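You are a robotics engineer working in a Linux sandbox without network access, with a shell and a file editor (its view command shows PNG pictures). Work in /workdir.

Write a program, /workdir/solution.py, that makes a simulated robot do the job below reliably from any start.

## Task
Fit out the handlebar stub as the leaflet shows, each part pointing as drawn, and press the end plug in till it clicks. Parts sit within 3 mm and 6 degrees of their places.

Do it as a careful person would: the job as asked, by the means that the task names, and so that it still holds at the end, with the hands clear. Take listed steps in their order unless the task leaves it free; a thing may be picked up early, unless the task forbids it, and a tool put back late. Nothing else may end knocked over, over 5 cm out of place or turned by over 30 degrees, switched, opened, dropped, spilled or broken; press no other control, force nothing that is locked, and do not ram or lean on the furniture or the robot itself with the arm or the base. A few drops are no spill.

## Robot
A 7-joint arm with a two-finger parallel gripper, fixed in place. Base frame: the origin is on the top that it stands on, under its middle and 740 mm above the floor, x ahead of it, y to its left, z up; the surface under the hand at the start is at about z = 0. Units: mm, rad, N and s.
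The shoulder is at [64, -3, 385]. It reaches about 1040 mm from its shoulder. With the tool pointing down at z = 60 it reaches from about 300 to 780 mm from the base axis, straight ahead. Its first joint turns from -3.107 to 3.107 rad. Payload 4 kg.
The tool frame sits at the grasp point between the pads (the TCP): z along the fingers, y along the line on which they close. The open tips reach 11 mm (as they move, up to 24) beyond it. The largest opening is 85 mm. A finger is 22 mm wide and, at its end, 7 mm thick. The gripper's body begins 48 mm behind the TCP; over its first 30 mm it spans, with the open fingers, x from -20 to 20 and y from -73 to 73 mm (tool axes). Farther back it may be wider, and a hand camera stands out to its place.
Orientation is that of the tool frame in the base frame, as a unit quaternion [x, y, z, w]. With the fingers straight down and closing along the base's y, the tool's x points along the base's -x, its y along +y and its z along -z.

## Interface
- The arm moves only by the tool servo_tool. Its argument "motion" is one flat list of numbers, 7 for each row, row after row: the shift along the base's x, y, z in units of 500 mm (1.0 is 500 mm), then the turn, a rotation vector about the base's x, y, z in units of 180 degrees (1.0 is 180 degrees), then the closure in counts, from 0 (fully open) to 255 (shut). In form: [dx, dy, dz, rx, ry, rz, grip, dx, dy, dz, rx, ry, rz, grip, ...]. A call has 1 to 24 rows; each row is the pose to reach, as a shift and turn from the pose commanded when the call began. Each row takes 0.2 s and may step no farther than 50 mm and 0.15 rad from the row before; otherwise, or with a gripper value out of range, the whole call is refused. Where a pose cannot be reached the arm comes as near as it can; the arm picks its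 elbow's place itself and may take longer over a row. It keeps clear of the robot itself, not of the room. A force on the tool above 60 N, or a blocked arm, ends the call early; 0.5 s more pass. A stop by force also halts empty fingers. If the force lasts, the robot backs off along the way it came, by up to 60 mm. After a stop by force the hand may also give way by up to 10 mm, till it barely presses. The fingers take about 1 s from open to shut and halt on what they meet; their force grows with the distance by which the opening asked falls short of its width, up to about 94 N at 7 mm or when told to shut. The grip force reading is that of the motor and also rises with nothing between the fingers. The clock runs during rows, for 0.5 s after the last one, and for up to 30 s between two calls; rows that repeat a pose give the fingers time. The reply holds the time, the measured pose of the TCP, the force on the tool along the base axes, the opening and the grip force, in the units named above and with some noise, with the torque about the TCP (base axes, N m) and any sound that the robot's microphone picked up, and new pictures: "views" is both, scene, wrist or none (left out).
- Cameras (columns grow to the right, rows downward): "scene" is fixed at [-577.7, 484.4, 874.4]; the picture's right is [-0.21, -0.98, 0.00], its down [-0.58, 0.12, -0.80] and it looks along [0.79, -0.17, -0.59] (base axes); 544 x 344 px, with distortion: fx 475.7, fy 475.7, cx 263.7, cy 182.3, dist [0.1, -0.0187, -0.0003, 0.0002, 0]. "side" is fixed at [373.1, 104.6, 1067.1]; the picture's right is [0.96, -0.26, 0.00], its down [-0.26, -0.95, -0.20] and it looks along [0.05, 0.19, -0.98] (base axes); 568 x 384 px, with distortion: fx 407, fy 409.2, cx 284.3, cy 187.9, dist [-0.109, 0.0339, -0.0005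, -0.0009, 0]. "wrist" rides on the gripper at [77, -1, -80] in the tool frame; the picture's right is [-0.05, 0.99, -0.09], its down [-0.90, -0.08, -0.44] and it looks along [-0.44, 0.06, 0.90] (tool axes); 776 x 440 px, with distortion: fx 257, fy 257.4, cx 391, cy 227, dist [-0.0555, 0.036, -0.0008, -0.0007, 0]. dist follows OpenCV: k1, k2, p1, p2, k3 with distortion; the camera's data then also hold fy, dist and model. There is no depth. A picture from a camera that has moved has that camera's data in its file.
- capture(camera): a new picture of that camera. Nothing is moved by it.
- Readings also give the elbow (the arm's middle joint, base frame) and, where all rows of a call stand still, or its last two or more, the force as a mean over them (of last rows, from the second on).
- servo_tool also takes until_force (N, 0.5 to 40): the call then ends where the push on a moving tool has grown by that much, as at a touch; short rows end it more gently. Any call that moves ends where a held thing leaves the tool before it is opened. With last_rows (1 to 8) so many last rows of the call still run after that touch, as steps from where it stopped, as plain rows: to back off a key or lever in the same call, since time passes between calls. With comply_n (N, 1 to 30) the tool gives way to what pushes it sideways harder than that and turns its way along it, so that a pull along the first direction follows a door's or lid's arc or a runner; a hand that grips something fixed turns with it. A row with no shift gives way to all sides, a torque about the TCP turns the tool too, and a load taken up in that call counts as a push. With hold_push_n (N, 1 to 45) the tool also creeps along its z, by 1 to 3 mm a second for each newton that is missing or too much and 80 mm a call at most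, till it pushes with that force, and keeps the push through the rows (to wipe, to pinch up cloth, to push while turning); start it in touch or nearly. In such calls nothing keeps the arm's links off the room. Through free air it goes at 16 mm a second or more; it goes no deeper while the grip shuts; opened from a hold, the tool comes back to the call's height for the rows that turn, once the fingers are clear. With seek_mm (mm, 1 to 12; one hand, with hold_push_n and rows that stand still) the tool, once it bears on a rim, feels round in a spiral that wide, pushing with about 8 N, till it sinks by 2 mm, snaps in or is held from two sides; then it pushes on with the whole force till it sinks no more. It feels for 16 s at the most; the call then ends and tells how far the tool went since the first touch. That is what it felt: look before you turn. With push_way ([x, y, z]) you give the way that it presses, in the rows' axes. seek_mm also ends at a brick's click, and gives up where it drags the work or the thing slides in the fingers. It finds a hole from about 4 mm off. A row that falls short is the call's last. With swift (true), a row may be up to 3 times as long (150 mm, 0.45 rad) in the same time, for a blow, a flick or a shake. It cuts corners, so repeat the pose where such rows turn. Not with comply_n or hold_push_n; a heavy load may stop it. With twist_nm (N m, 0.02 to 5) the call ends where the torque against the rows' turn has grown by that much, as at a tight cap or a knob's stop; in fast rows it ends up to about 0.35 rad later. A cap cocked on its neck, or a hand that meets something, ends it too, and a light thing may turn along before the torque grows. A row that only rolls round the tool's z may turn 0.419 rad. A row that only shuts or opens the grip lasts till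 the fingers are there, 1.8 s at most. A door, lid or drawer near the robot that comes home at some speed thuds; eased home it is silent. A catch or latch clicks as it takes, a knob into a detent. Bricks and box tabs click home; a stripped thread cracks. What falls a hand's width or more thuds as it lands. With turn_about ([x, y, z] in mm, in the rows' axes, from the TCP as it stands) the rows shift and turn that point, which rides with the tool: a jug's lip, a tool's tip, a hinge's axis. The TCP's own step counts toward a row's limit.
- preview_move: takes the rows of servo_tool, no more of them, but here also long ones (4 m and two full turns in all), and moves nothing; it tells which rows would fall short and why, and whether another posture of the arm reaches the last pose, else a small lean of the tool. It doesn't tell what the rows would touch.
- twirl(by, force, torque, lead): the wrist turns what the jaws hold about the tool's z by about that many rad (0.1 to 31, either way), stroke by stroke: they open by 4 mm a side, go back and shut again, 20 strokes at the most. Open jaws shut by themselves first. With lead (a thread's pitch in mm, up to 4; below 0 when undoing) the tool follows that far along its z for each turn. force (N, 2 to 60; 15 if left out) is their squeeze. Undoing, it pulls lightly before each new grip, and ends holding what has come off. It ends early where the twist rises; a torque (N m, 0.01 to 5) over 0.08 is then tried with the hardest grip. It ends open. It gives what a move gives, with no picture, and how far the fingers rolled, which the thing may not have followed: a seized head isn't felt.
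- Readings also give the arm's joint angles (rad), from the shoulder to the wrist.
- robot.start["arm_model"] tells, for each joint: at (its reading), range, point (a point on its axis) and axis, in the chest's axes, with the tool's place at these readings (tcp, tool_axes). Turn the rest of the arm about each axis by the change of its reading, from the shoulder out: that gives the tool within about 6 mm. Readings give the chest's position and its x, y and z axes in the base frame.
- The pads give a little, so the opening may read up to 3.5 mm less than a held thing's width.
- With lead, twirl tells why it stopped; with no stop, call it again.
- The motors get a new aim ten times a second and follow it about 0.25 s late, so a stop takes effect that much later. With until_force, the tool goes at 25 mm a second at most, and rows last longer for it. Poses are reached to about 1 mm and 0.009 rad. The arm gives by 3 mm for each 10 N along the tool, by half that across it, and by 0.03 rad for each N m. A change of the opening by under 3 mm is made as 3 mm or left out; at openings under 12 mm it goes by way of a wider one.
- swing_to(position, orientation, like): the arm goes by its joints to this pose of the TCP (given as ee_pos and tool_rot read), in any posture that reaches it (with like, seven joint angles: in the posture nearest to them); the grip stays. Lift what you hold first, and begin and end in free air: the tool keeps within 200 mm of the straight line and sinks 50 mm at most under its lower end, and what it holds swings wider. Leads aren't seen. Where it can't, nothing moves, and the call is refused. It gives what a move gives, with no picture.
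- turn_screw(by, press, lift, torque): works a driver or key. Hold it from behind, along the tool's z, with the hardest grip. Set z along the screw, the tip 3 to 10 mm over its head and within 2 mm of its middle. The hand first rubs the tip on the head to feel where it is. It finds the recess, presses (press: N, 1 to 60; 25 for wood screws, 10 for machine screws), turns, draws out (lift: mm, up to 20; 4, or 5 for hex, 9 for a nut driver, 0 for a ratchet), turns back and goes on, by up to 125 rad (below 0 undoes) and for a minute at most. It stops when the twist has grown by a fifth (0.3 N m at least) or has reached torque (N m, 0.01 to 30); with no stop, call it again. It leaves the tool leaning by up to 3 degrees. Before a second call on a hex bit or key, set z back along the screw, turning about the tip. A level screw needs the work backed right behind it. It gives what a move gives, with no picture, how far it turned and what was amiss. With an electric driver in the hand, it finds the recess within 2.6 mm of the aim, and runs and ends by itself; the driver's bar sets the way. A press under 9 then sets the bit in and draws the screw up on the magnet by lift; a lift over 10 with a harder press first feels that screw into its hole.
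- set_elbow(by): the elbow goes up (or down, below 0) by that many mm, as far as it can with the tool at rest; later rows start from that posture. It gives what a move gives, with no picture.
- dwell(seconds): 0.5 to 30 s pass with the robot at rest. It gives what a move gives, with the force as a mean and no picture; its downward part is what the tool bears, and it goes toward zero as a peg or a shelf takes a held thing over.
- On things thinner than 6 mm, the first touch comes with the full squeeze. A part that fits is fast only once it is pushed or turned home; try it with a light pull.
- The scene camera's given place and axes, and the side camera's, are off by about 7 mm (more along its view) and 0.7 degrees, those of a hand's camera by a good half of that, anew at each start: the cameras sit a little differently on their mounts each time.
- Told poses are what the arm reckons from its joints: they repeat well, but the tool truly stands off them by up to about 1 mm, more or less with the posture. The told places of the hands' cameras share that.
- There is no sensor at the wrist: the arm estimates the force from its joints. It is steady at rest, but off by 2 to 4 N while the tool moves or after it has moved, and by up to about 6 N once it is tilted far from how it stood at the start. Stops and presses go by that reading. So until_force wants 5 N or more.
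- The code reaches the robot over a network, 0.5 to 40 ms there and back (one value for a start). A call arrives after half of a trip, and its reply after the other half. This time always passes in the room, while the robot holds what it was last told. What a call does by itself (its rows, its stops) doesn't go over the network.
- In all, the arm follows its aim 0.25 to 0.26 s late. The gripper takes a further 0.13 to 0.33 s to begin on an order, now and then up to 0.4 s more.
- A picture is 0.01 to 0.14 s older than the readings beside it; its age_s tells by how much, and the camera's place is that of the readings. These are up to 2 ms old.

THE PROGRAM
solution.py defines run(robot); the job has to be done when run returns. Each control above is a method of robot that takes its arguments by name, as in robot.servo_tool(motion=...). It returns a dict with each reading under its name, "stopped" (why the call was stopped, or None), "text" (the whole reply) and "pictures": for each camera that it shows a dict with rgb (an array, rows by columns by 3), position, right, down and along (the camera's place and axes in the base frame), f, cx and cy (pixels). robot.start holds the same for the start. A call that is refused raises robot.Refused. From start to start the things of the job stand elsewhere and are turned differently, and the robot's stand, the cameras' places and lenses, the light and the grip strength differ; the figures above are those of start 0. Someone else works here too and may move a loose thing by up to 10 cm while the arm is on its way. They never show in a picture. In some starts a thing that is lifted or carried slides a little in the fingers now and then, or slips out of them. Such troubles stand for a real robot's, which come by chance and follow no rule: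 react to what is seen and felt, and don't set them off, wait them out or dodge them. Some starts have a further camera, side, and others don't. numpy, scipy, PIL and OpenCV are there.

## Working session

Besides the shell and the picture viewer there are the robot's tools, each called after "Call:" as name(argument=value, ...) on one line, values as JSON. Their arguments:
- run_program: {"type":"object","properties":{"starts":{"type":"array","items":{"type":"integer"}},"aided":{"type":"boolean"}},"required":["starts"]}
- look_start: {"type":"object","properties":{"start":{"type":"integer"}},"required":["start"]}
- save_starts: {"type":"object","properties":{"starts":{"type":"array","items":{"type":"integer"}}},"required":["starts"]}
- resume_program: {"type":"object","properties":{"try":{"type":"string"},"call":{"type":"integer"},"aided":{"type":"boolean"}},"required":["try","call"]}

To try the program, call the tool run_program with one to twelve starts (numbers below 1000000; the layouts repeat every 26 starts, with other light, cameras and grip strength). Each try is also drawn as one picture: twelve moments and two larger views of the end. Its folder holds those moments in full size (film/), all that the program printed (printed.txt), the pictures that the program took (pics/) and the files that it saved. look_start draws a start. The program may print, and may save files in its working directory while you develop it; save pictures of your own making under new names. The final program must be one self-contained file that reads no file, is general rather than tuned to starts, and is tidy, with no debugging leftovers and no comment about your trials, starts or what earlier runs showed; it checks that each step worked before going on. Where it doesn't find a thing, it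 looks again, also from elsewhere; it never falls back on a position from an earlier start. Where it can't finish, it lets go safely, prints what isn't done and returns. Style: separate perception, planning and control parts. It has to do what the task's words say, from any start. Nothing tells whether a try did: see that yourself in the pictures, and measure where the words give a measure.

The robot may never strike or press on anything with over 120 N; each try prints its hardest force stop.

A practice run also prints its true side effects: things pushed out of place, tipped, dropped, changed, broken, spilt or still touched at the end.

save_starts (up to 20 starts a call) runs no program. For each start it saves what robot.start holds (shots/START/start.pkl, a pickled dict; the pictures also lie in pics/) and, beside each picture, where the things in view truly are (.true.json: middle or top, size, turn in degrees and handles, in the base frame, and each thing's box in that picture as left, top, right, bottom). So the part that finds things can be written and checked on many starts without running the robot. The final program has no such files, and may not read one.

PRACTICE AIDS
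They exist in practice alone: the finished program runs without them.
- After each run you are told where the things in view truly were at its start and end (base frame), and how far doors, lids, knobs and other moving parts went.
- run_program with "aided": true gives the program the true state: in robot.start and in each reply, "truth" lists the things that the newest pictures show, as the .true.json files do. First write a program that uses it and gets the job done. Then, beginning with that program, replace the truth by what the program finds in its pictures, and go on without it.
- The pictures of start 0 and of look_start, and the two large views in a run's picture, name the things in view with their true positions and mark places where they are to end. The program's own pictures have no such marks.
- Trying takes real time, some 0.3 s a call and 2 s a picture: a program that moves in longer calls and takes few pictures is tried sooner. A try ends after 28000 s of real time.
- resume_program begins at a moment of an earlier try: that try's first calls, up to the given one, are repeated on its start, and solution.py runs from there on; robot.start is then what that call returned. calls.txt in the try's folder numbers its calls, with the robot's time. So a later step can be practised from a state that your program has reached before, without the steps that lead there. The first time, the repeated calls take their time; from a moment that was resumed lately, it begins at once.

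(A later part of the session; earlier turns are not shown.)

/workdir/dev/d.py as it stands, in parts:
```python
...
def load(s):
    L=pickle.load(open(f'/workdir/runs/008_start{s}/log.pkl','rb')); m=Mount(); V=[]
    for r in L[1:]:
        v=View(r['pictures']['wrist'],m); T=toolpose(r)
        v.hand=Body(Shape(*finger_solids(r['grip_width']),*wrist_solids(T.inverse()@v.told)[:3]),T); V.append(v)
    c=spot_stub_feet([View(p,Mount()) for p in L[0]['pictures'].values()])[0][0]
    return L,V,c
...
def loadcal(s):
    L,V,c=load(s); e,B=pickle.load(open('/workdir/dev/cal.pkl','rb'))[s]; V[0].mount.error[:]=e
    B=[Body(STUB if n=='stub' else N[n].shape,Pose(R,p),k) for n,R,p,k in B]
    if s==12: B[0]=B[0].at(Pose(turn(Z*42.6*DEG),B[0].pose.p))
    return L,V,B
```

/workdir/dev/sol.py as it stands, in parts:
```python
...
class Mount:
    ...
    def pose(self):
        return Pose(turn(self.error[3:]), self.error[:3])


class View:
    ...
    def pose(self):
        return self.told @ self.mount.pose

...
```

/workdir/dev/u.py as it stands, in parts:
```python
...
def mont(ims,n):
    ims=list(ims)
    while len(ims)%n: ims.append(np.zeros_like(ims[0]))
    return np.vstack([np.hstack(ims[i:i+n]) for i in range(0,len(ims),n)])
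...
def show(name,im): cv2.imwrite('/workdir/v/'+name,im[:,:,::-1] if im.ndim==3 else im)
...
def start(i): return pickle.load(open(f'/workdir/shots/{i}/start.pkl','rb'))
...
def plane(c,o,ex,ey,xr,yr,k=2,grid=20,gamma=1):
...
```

View /workdir/v/a.png

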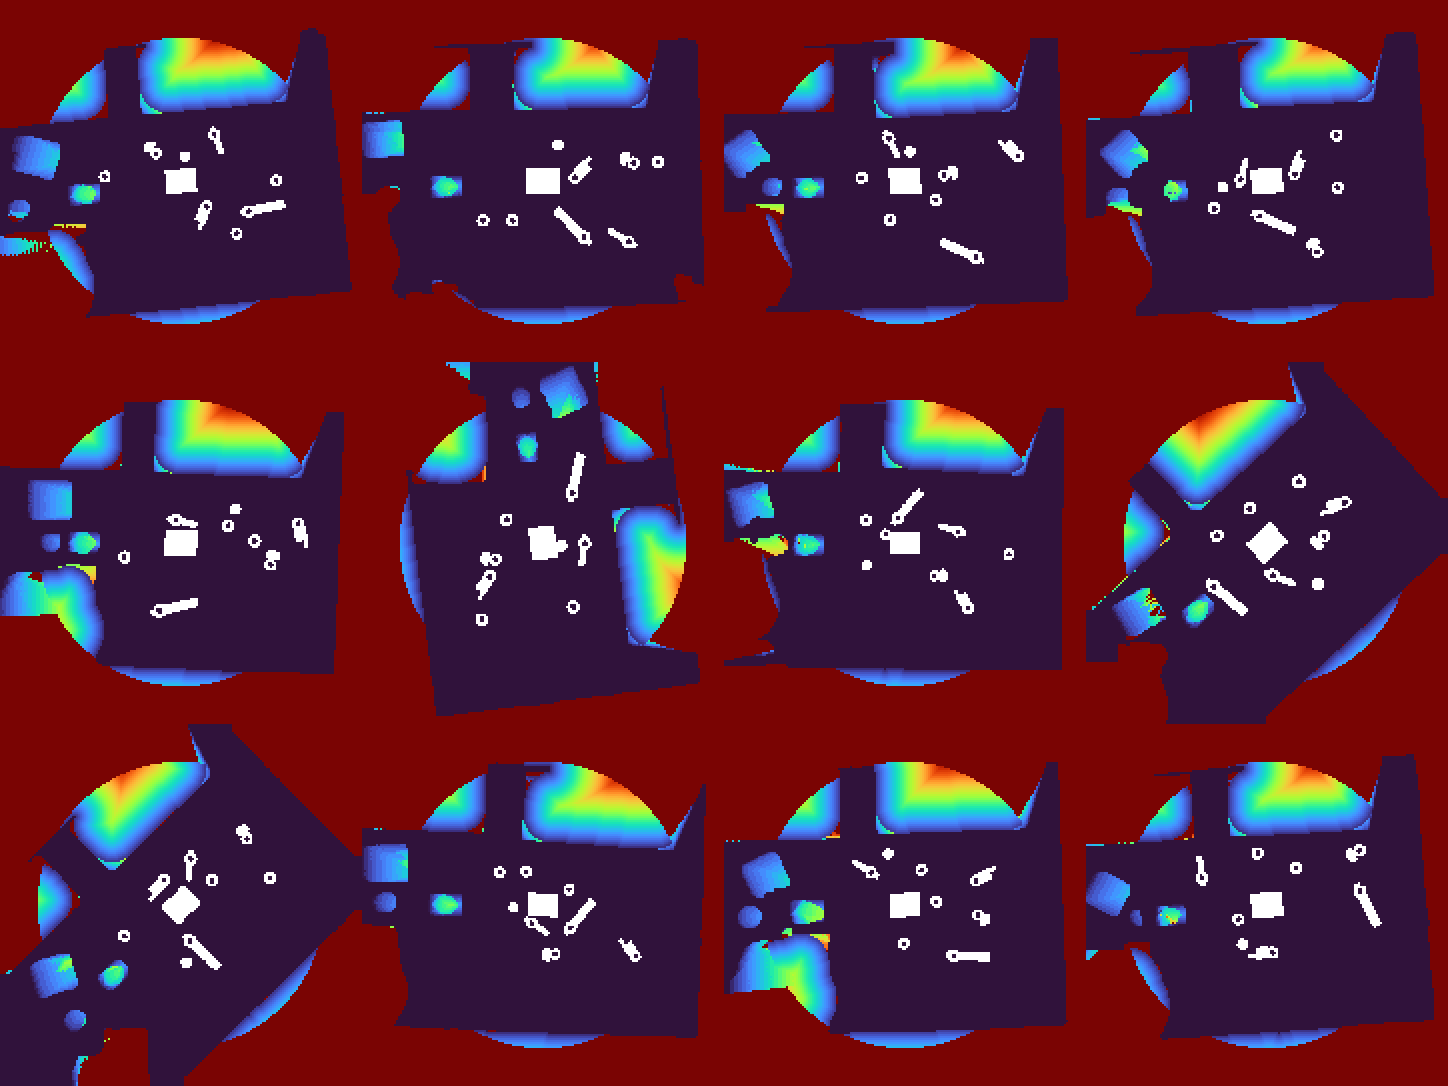

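```bash
cd /workdir && cat > dev/t10.py <<'E'
from d import *
ims=[]
for s,js in ((0,(0,1,5)),(5,(0,1,5)),(7,(0,4,5)),(25,(0,5,4))):
    L,V,B=loadcal(s)
    for j in js:
        v=V[j]; c=dict(L[j+1]['pictures']['wrist']); c['position']=v.pose.p; c['right'],c['down'],c['along']=v.pose.R.T
        ims.append(plane(c,(0,0,100),(0,1,0),(1,0,0),(-300,300),(-60,260),1,50,0.55))
show('a.jpg',mont(ims,3))
E
python dev/t10.py 2>/dev/null
```

```text
(no output)
```

View /workdir/v/a.jpg

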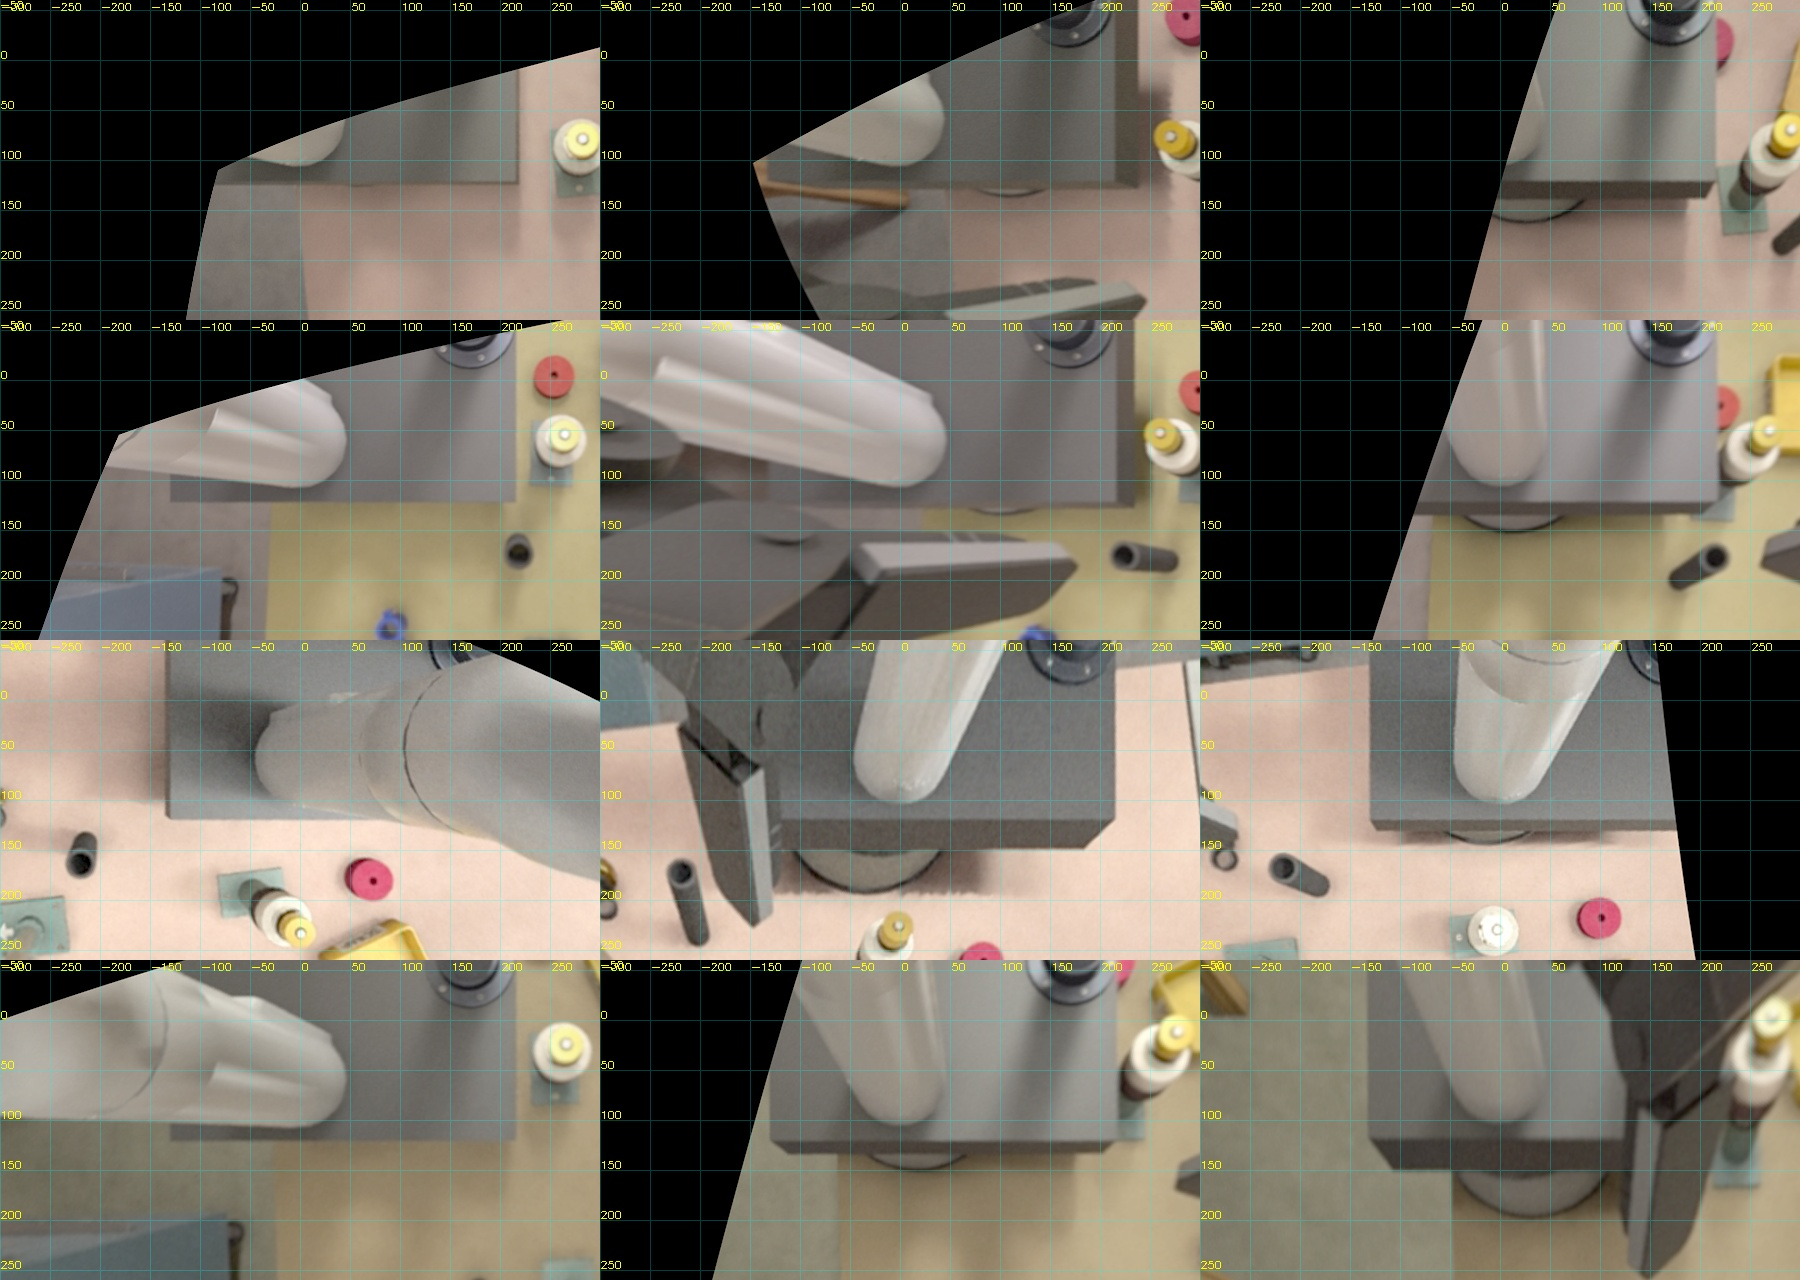

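```bash
cd /workdir && grep -v "^swing" runs/007_start28/printed.txt | cut -c1-260 | head -75; python -c "
import pickle
s=pickle.load(open('shots/0/start.pkl','rb')); print(s.keys())
L=pickle.load(open('runs/008_start0/log.pkl','rb')); print(L[0]['arm_model']['range'])"
```

```text
===== shifter
   err [-0.16  0.08 -0.35] [ 0.03 -0.18 -0.16]
   err [ 0.14 -0.12 -0.15] [-0.15  0.2   0.27]
   err [0.04 0.58 0.35]
at 9.2 [573.3, 282.6, 18.6] [ 0.   0.5 -0.1] [-0.12 -0.29 -0.2 ] F [-0.7, 0.7, -1.9] [-0.22, -0.05, -0.05] w 53.2 0.1 {"joints allow a turn about the tool's z of": [5.411, -2.269]}
grip 11.4 [573.4, 282.1, 18.7] [ 0.1  0.  -0. ] [-0.12 -0.29 -0.2 ] F [-1.3, 0.8, -1.6] [-0.23, -0.14, 0.0] w 33.6 57.9 {'mean force': [-1.33, 0.86, -1.57], "joints allow a turn about the tool's z of": [5.411, -2.269]}
lift 13.3 [573.1, 282.0, 258.4] [-0.2 -0.   0.2] [ 0.13 -0.   -0.16] F [-1.2, 1.0, -1.9] [-0.11, -0.11, -0.02] w 33.6 57.4 {"joints allow a turn about the tool's z of": [5.411, -1.92]}
   err [-0.1   0.29 -0.14] [ 0.13 -0.01  0.08]
   err [ 0.3  -0.21  0.36] [-0.22 -0.16  0.12]
   err [ 0.2   0.09 -0.04]
over 18.8 [360.6, 301.4, 236.6] [0.4 0.2 0.2] [ 0.14 -0.17 -0.18] F [-2.8, 0.5, -1.3] [-0.05, -0.19, -0.07] w 33.6 58.0 {"joints allow a turn about the tool's z of": [5.585, -1.745]}
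in 20.7 [359.8, 301.3, 216.3] [-0.4  0.1 -0.1] [ 0.14 -0.17 -0.18] F [-1.8, 0.5, 0.1] [-0.13, -0.06, 0.11] w 33.6 57.9 {"joints allow a turn about the tool's z of": [5.76, -1.92]}
STOP stopped in row 10: the force on the tool changed by as much as was asked; the commanded pose now lies on the row's line, as far along as the tool got []
down 28.6 [359.9, 301.5, 41.5] [0. 0. 0.] [0. 0. 0.] F [-1.6, 1.0, 0.7] [-0.17, -0.07, -0.03] w 33.6 57.3 {"joints allow a turn about the tool's z of": [6.283, -2.618], 'stopped in row 10': "the force on the tool changed by as much as was asked; the commanded 
open 29.9 [359.9, 301.5, 41.5] [0. 0. 0.] [0. 0. 0.] F [-1.4, 1.0, 0.3] [-0.18, -0.06, -0.03] w 43.2 0.0 {'mean force': [-1.47, 0.98, 0.43], "joints allow a turn about the tool's z of": [6.283, -2.618]}
up 32.7 [343.7, 299.4, 320.3] [ 0.  -1.1  0.3] [0.08 0.23 0.14] F [-3.1, 1.2, -1.6] [-0.1, -0.33, -0.27] w 43.2 0.1 {"joints allow a turn about the tool's z of": [2.443, -1.396]}
[('gear shifter', [370.0, 302.0, 21.0], 3.0, 3, [12.0, 30.0])]
===== lever
   err [-0.13  0.13  0.09] [ 0.04 -0.11  0.12]
   err [-0.13  0.13  0.09] [ 0.04 -0.11  0.12]
   err [-0.13  0.13 -0.01]
at 52.4 [375.8, 184.2, 92.2] [-0.4  0.4  0.2] [-0.15  0.07 -0.16] F [0.1, 0.5, -0.7] [-0.23, 0.33, 0.0] w 33.2 0.8 {"joints allow a turn about the tool's z of": [1.222, -6.283]}
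grip 54.6 [375.8, 184.2, 92.1] [-0.4  0.4  0.1] [-0.15  0.07 -0.16] F [0.1, 0.4, -0.6] [-0.24, 0.33, 0.0] w 10.8 53.4 {'mean force': [0.08, 0.54, -0.66], "joints allow a turn about the tool's z of": [1.222, -6.283]}
lift 56.5 [375.6, 183.9, 332.2] [-0.3 -0.2 -0. ] [-0.04  0.11 -0.16] F [-0.2, 0.3, -1.9] [-0.08, 0.14, 0.01] w 10.8 53.9 {"joints allow a turn about the tool's z of": [0.349, -6.283]}
   err [-0.27 -0.37  0.1 ] [ 0.11  0.   -0.15]
   err [0.73 0.13 0.1 ] [ 0.23  0.01 -0.15]
   err [-0.27 -0.27 -0.  ]
over 75.4 [453.8, 307.1, 310.6] [ 0.2 -0.5  0.2] [ 0.   -0.11  0.13] F [-0.4, 0.2, -1.5] [0.07, 0.33, 0.08] w 10.8 53.5 {"joints allow a turn about the tool's z of": [6.283, -1.396]}
STOP stopped in row 3: the force on the tool changed by as much as was asked; the commanded pose now lies on the row's line, as far along as the tool got []
in 76.5 [453.7, 307.9, 310.3] [0. 0. 0.] [0. 0. 0.] F [-1.2, 0.4, -1.7] [0.03, 0.18, -0.07] w 10.8 53.6 {"joints allow a turn about the tool's z of": [6.283, -1.396], 'stopped in row 3': "the force on the tool changed by as much as was asked; the commanded pos
rest 77.4 [453.7, 307.8, 310.5] [ 0.  -0.1  0.2] [ 0.01 -0.23  0.  ] F [-1.0, 0.5, -2.2] [0.01, 0.16, -0.07] w 10.8 53.7 {'mean force': [-1.05, 0.5, -2.03], "joints allow a turn about the tool's z of": [6.283, -1.396]}
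seek 86.7 [452.5, 307.2, 230.6] [ -1.2  -0.7 -79.7] [ 0.44  0.59 -0.  ] F [-0.2, -0.1, -1.5] [0.0, 0.08, 0.12] w 10.8 53.5 {'mean force': [-0.26, 0.47, -0.36], "joints allow a turn about the tool's z of": [6.283, -1.396], 'the tool went since the first touch':
STOP stopped in row 6: the force on the tool changed by as much as was asked; the commanded pose now lies on the row's line, as far along as the tool got []
down 91.6 [452.7, 307.3, 131.4] [0. 0. 0.] [0. 0. 0.] F [-0.2, 0.3, 1.4] [0.04, 0.06, 0.16] w 10.8 54.1 {"joints allow a turn about the tool's z of": [6.283, -1.396], 'stopped in row 6': "the force on the tool changed by as much as was asked; the commanded pos
open 92.9 [452.2, 307.1, 131.2] [-0.5 -0.2 -0.2] [0. 0. 0.] F [-0.7, -0.3, 0.9] [-0.16, 0.06, 0.12] w 22.4 0.0 {'mean force': [-0.28, 0.14, 1.01], "joints allow a turn about the tool's z of": [6.283, -1.396]}
up 95.2 [452.3, 307.1, 320.4] [-0.4 -0.2  0.4] [ 0.   -0.11 -0.  ] F [-0.3, 1.0, -1.3] [-0.21, 0.16, 0.12] w 22.4 0.1 {"joints allow a turn about the tool's z of": [6.283, -1.396]}
[('gear shifter', [370.0, 302.0, 22.0], 3.0, 0, [14.0, 29.0]), ('brake lever', [424.0, 305.0, 84.0], 3.0, 2, [27.0, 140.0])]
===== bell
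no reach
===== ring
   err [-0.4  -0.02  0.11] [-0.08  0.08 -0.  ]
   err [-0.4  -0.02  0.01] [-0.08  0.08 -0.  ]
   err [0.7  0.48 0.01]
at 114.9 [496.9, 321.7, 15.6] [-0.1  0.4  0.1] [-0.24  0.24 -0.  ] F [-1.3, 0.5, -2.1] [-0.16, 0.12, 0.15] w 54.4 0.1 {"joints allow a turn about the tool's z of": [1.571, -6.109]}
grip 117.1 [496.8, 321.6, 15.7] [-0.2  0.3  0.2] [-0.16 -0.16 -0.  ] F [-0.7, 0.3, -2.1] [-0.11, 0.04, 0.09] w 32.4 35.0 {'mean force': [-0.78, 0.31, -2.19], "joints allow a turn about the tool's z of": [1.571, -6.109]}
lift 119.2 [496.5, 321.3, 256.5] [0.3 0.1 0.9] [-0.08 -0.08 -0.  ] F [-0.3, -0.1, -0.5] [0.04, 0.08, 0.16] w 32.4 35.1 {"joints allow a turn about the tool's z of": [1.571, -5.934]}
   err [-0.28 -0.03 -0.48] [ 0.   -0.11  0.08]
   err [ 0.12 -0.13  0.72] [ 0.12 -0.11  0.08]
   err [ 0.02  0.07 -0.28]
over 127.1 [400.9, 304.0, 233.7] [-0.1 -0.1 -0.1] [-0.    0.11  0.25] F [-0.8, 0.5, -0.4] [0.1, 0.08, 0.16] w 32.4 33.0 {"joints allow a turn about the tool's z of": [3.316, -4.712]}
in 129.0 [400.3, 303.7, 213.4] [-0.7 -0.4 -0.4] [-0.01  0.23  0.25] F [-3.7, -0.6, 0.2] [-0.03, 0.01, 0.12] w 32.4 32.8 {"joints allow a turn about the tool's z of": [3.316, -4.712]}
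down 131.6 [400.4, 303.8, 162.5] [-0.6 -0.3 -0.5] [-0.12  0.23  0.25] F [-4.5, -0.6, -2.1] [-0.15, 0.01, 0.25] w 32.4 33.5 {"joints allow a turn about the tool's z of": [3.316, -4.712]}
open 132.9 [400.9, 303.6, 163.0] [-0.1 -0.5  0. ] [ 0.12 -0.23  0.02] F [-0.7, 0.2, -2.6] [-0.15, 0.11, 0.16] w 45.2 0.1 {'mean force': [-1.79, -0.04, -2.45], "joints allow a turn about the tool's z of": [3.316, -4.712], 'heard': 'thud'}
up 135.1 [401.1, 303.9, 320.2] [ 0.1 -0.2  0.2] [ 0.12 -0.23  0.02] F [-1.9, -0.1, -1.8] [-0.15, 0.0, 0.17] w 45.2 0.0 {"joints allow a turn about the tool's z of": [3.316, -4.712]}
[('gear shifter', [370.0, 303.0, 22.0], 1.0, 0, [14.0, 29.0]), ('brake lever', [421.0, 294.0, 84.0], -24.0, 2, [27.0, 140.0]), ('lock ring', [400.0, 303.0, 52.0], 90.0, 2, [46.0, 58.0])]
===== grip
   err [ 0.3  -0.32  0.05] [-0.24 -0.24 -0.16]
   err [-0.1  -0.12 -0.15] [ 0.32  0.   -0.16]
   err [ 0.1  -0.02 -0.15]
at 146.6 [336.9, 372.0, 89.1] [ 0.3 -0.5 -0.3] [0.24 0.24 0.16] F [-0.6, 0.0, -0.7] [-0.11, 0.27, -0.09] w 53.2 0.0 {"joints allow a turn about the tool's z of": [1.571, -6.283]}
grip 148.7 [336.5, 372.8, 89.7] [-0.1  0.3  0.3] [-0.24  0.08  0.16] F [0.0, -0.2, -1.0] [-0.05, 0.26, -0.04] w 26.8 18.1 {'mean force': [-0.04, -0.18, -0.75], "joints allow a turn about the tool's z of": [1.571, -6.283]}
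lift 150.6 [336.6, 371.8, 329.9] [-0.2 -0.2  0.6] [ 0.   -0.16  0.08] F [-0.6, 0.0, -2.4] [0.0, 0.12, 0.06] w 28.0 6.9 {"joints allow a turn about the tool's z of": [1.571, -6.283]}
   err [ 0.12 -0.13 -0.04] [-0.23  0.11 -0.15]
   err [-0.28 -0.23 -0.44] [ 0.23 -0.11  0.2 ]
   err [-0.28 -0.23  0.56]
over 159.3 [400.6, 303.7, 308.2] [-0.4 -0.6  0.1] [ 0.23 -0.11  0.25] F [-0.3, 0.8, -1.8] [-0.21, 0.11, 0.06] w 28.0 6.8 {"joints allow a turn about the tool's z of": [3.316, -4.712]}
in 161.2 [401.2, 304.0, 289.2] [ 0.2 -0.3  1.1] [ 0.12 -0.23  0.25] F [-1.1, -0.1, 0.3] [0.02, 0.08, 0.2] w 28.0 8.9 {"joints allow a turn about the tool's z of": [3.316, -4.712]}
STOP stopped in row 2: the force on the tool changed by as much as was asked; the commanded pose now lies on the row's line, as far along as the tool got []
down 162.8 [401.6, 303.6, 274.1] [0. 0. 0.] [0. 0. 0.] F [-0.5, -0.3, -1.9] [-0.04, 0.14, 0.17] w 27.6 6.6 {"joints allow a turn about the tool's z of": [3.316, -4.712], 'stopped in row 2': "the force on the tool changed by as much as was asked; the commanded 
open 164.3 [401.5, 304.4, 274.9] [-0.1  0.8  0.8] [-0.    0.11  0.  ] F [-0.3, 0.1, -1.5] [-0.01, 0.12, 0.16] w 44.8 0.0 {'mean force': [-0.63, 0.15, -1.57], "joints allow a turn about the tool's z of": [3.316, -4.712]}
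up 165.9 [400.9, 303.9, 320.3] [-0.7  0.3  0.3] [0.11 0.   0.  ] F [-0.9, 0.9, -2.4] [-0.08, 0.03, -0.1] w 44.4 0.0 {"joints allow a turn about the tool's z of": [3.491, -4.712]}
[('gear shifter', [370.0, 303.0, 22.0], 1.0, 0, [14.0, 29.0]), ('brake lever', [421.0, 294.0, 84.0], -24.0, 2, [27.0, 140.0]), ('rubber grip', [401.0, 307.0, 248.0], -41.0, 4, [197.0, 300.0]), ('lock ring', [400.0, 303.0, 52.0], 90.0, 2, [46.0, 58.0])]
===== ring
   err [ 0.02 -0.2   0.11] [-0.11  0.   -0.11]
   err [ 0.02 -0.2   0.11] [-0.11  0.   -0.11]
dict_keys(['stopped', 'text', 'time_s', 'ee_pos', 'tool_rot', 'wrist_force', 'wrist_torque', 'grip_width', 'grip_force', 'joint angles', 'elbow', 'chest position', 'chest axes', 'pictures', 'arm_model'])
[[-3.05433, 3.05433], [-2.19911, 2.19911], [-3.05433, 3.05433], [0.03491, 2.53073], [-3.05433, 3.05433], [-2.04204, 2.04204], [-3.05433, 3.05433]]
```

```bash
cd /workdir && grep -v "^swing\|  err" runs/007_start28/printed.txt | sed 's/"joints allow[^]]*\]//' | cut -c1-330 | tail -34; grep -n "until_force" runs/007_start28/solution.py; grep "^seek" runs/007_start28/printed.txt | cut -c 230-500
```

```text
grip 175.6 [671.4, 104.9, 15.0] [ 0.1  0.  -0.4] [0.11 0.23 0.12] F [0.6, 0.1, -0.8] [-0.29, 0.25, 0.08] w 33.2 41.2 {'mean force': [0.51, 0.22, -0.76], }
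lift 177.6 [671.2, 104.5, 256.4] [-0.2  0.   0.8] [0.11 0.23 0.12] F [-1.0, 0.0, -1.0] [-0.16, 0.19, -0.01] w 33.2 40.6 {}
STOP stopped in row 2: the force on the tool passed its limit at 76 N (the readings are from after the stop); the commanded pose is now the measured one []
over 182.7 [421.7, 305.3, 247.7] [20.8  1.4 13.7] [ 0.69 -0.09 -1.18] F [30.8, 4.3, 12.4] [-0.06, 1.63, -0.26] w 32.8 46.2 {, 'stops so far': '1, the hardest at 76 N'}
STOP stopped in row 3: the force on the tool changed by as much as was asked; the commanded pose now lies on the row's line, as far along as the tool got []
in 183.8 [422.1, 305.1, 247.8] [0. 0. 0.] [0. 0. 0.] F [2.4, 1.8, -1.6] [0.1, 0.42, 0.2] w 32.8 43.9 {, 'stops so far': '1, the hardest at 76 N', 'stopped in row 3': "the force on the tool changed by as much as was asked; the commanded pose now lies on the row's line, as far along as the tool got"}
rest 184.7 [422.2, 305.0, 247.8] [ 0.1 -0.1  0. ] [0. 0. 0.] F [2.4, 1.7, -1.5] [0.1, 0.39, 0.19] w 32.8 43.4 {'mean force': [2.39, 1.7, -1.5], , 'stops so far': '1, the hardest at 76 N'}
seek 194.8 [425.6, 304.9, 167.6] [  3.5  -0.2 -80.2] [-0.49 -8.15 -0.98] F [-1.0, 0.9, -0.2] [0.02, 0.2, 0.16] w 32.4 36.6 {'mean force': [0.7, 1.2, 2.03], , 'the tool went since the first touch': [3.7, -0.1, -80.1], 'heard': 'thud', 'stops so far': '1, the hardest at 76 N'}
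down 196.1 [425.7, 304.3, 186.7] [ 0.1 -0.6  0.5] [0. 0. 0.] F [-0.5, 0.9, -0.4] [-0.11, 0.22, -0.13] w 32.4 37.3 {, 'stops so far': '1, the hardest at 76 N'}
open 197.4 [425.7, 304.3, 186.7] [ 0.1 -0.6  0.5] [0. 0. 0.] F [-0.4, 0.9, -0.3] [-0.11, 0.22, -0.13] w 45.6 0.1 {'mean force': [-0.4, 0.87, -0.35], , 'stops so far': '1, the hardest at 76 N'}
up 199.6 [425.3, 304.8, 320.6] [-0.3 -0.1  0.6] [ 0.12 -0.34  0.01] F [-0.5, 0.0, -1.3] [0.05, 0.25, 0.12] w 45.6 0.2 {, 'stops so far': '1, the hardest at 76 N'}
[('gear shifter', [370.0, 303.0, 22.0], 2.0, 0, [14.0, 29.0]), ('brake lever', [421.0, 297.0, 84.0], -17.0, 0, [29.0, 139.0]), ('rubber grip', [400.0, 303.0, 106.0], -41.0, 0, [57.0, 156.0]), ('lock ring', [400.0, 304.0, 51.0], 93.0, 0, [46.0, 57.0])]
===== bar
at 208.1 [530.3, 131.8, 17.8] [ 0.1 -0.4 -0.1] [-0.09  0.07  0.2 ] F [-0.2, -0.5, -0.7] [0.17, 0.05, 0.04] w 45.6 0.1 {, 'stops so far': '1, the hardest at 76 N'}
grip 210.3 [530.3, 131.8, 17.8] [ 0.1 -0.4 -0.1] [-0.09  0.07  0.2 ] F [-0.1, -0.5, -0.4] [0.2, 0.06, 0.04] w 23.2 44.9 {'mean force': [-0.16, -0.44, -0.56], , 'stops so far': '1, the hardest at 76 N'}
lift 212.2 [529.6, 132.0, 258.9] [-0.7  0.1  1. ] [0.  0.  0.2] F [-1.0, 0.0, -3.0] [-0.07, 0.0, 0.06] w 23.2 44.4 {, 'stops so far': '1, the hardest at 76 N'}
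over 227.2 [434.4, 306.0, 236.9] [ 0.3 -0.4 -0.1] [0.   0.   0.02] F [-2.0, 0.6, -0.8] [-0.16, -0.08, 0.04] w 23.2 44.5 {, 'stops so far': '1, the hardest at 76 N'}
in 229.1 [434.4, 306.3, 216.9] [ 0.3 -0.1 -0.1] [0.   0.   0.02] F [-0.2, 1.5, -0.6] [-0.19, 0.08, 0.12] w 23.2 44.8 {, 'stops so far': '1, the hardest at 76 N'}
down 230.3 [434.3, 306.1, 199.3] [ 0.2 -0.3  0.4] [0.   0.   0.02] F [0.6, 0.8, 0.5] [-0.21, 0.17, 0.06] w 23.2 44.3 {, 'stops so far': '1, the hardest at 76 N'}
open 231.7 [434.3, 306.1, 199.1] [ 0.2 -0.3  0.2] [0.   0.   0.13] F [0.7, 0.8, 0.7] [-0.24, 0.19, 0.07] w 35.2 0.0 {'mean force': [0.7, 0.81, 0.68], , 'stops so far': '1, the hardest at 76 N'}
up 233.5 [433.8, 306.4, 320.2] [-0.3  0.   0.2] [0.   0.   0.13] F [-1.7, 0.5, -1.8] [-0.32, 0.05, -0.08] w 35.6 0.0 {, 'stops so far': '1, the hardest at 76 N'}
[('gear shifter', [370.0, 303.0, 22.0], 2.0, 0, [14.0, 29.0]), ('brake lever', [421.0, 297.0, 84.0], -17.0, 0, [29.0, 139.0]), ('rubber grip', [400.0, 304.0, 106.0], -41.0, 0, [56.0, 156.0]), ('lock ring', [400.0, 304.0, 51.0], 93.0, 0, [46.0, 56.0]), ('blue bar end', [448.0, 306.0, 168.0], 3.0, 1, [154.0, 183.0])]
===== plug
at 247.5 [246.7, 208.4, 28.9] [-0.2 -0.3 -0.1] [ 0.    0.   -0.22] F [-0.2, 1.2, -0.7] [-0.06, 0.21, 0.12] w 50.4 0.0 {, 'stops so far': '1, the hardest at 76 N'}
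grip 249.2 [246.7, 208.4, 29.0] [-0.2 -0.3  0. ] [ 0.    0.   -0.22] F [-0.3, 1.2, -0.5] [-0.06, 0.22, 0.13] w 29.2 42.6 {'mean force': [-0.3, 1.19, -0.6], , 'stops so far': '1, the hardest at 76 N'}
lift 251.1 [246.7, 208.7, 269.2] [-0.1  0.2  0.2] [ 0.    0.   -0.22] F [-0.1, 0.1, -1.4] [-0.03, 0.32, -0.05] w 29.2 41.8 {, 'stops so far': '1, the hardest at 76 N'}
over 256.1 [401.1, 305.2, 247.2] [0.1 0.6 0.1] [-0.    0.11  0.02] F [-0.8, -1.6, -2.1] [0.33, 0.02, 0.11] w 29.2 42.3 {, 'stops so far': '1, the hardest at 76 N'}
STOP stopped in row 5: the force on the tool changed by as much as was asked; the commanded pose now lies on the row's line, as far along as the tool got []
in 257.6 [400.9, 303.6, 240.5] [0. 0. 0.] [0. 0. 0.] F [-0.5, -0.6, -0.6] [0.01, -0.01, 0.1] w 29.2 41.9 {, 'stops so far': '1, the hardest at 76 N', 'stopped in row 5': "the force on the tool changed by as much as was asked; the commanded pose now lies on the row's line, as far along as the tool got"}
rest 258.5 [400.9, 303.8, 240.6] [0.  0.2 0.1] [-0.23 -0.01 -0.11] F [0.2, -2.8, -0.5] [-0.07, -0.05, 0.1] w 29.2 41.8 {'mean force': [-0.19, -1.55, -0.68], , 'stops so far': '1, the hardest at 76 N'}
push 261.2 [402.7, 304.1, 219.7] [  1.8   0.5 -20.8] [ 0.24 -0.34  0.  ] F [-6.0, -9.0, 34.0] [-0.42, 0.32, 0.27] w 29.2 39.6 {'mean force': [-6.27, -8.77, 29.02], , 'heard': 'snap', 'stops so far': '1, the hardest at 76 N'}
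open 263.0 [402.6, 304.0, 219.3] [-0.1 -0.1 -0.4] [-0.11 -0.   -0.  ] F [-0.9, 0.8, -1.2] [-0.26, 0.17, 0.15] w 41.6 0.3 {'mean force': [-0.81, 0.48, -1.09], , 'stops so far': '1, the hardest at 76 N'}
up 264.8 [400.9, 304.4, 301.8] [ -1.8   0.3 -18.2] [-0.24  0.34 -0.  ] F [-0.3, -0.4, -1.5] [0.08, 0.28, -0.06] w 41.6 0.0 {, 'stops so far': '1, the hardest at 76 N'}
[('gear shifter', [370.0, 303.0, 22.0], 2.0, 0, [14.0, 29.0]), ('brake lever', [421.0, 297.0, 84.0], -17.0, 0, [29.0, 139.0]), ('rubber grip', [400.0, 304.0, 106.0], -41.0, 0, [56.0, 156.0]), ('lock ring', [400.0, 304.0, 51.0], 93.0, 0, [46.0, 56.0]), ('blue bar end', [448.0, 306.0, 168.0], 3.0, 1, [154.0, 183.0]), ('end plug', 
119:        a.move(a.p-[0,0,20],step=3,until_force=7,views='wrist'); a.brief('in')
128:            a.move([a.p[0],a.p[1],p[2]],step=20,until_force=8,views='both'); a.brief('down')
ol went since the first touch': [-1.7, -0.9, -79.6]}
ent since the first touch': [3.7, -0.1, -80.1], 'heard': 'thud', 'stops so far': '1, the hardest at 76 N'}
```

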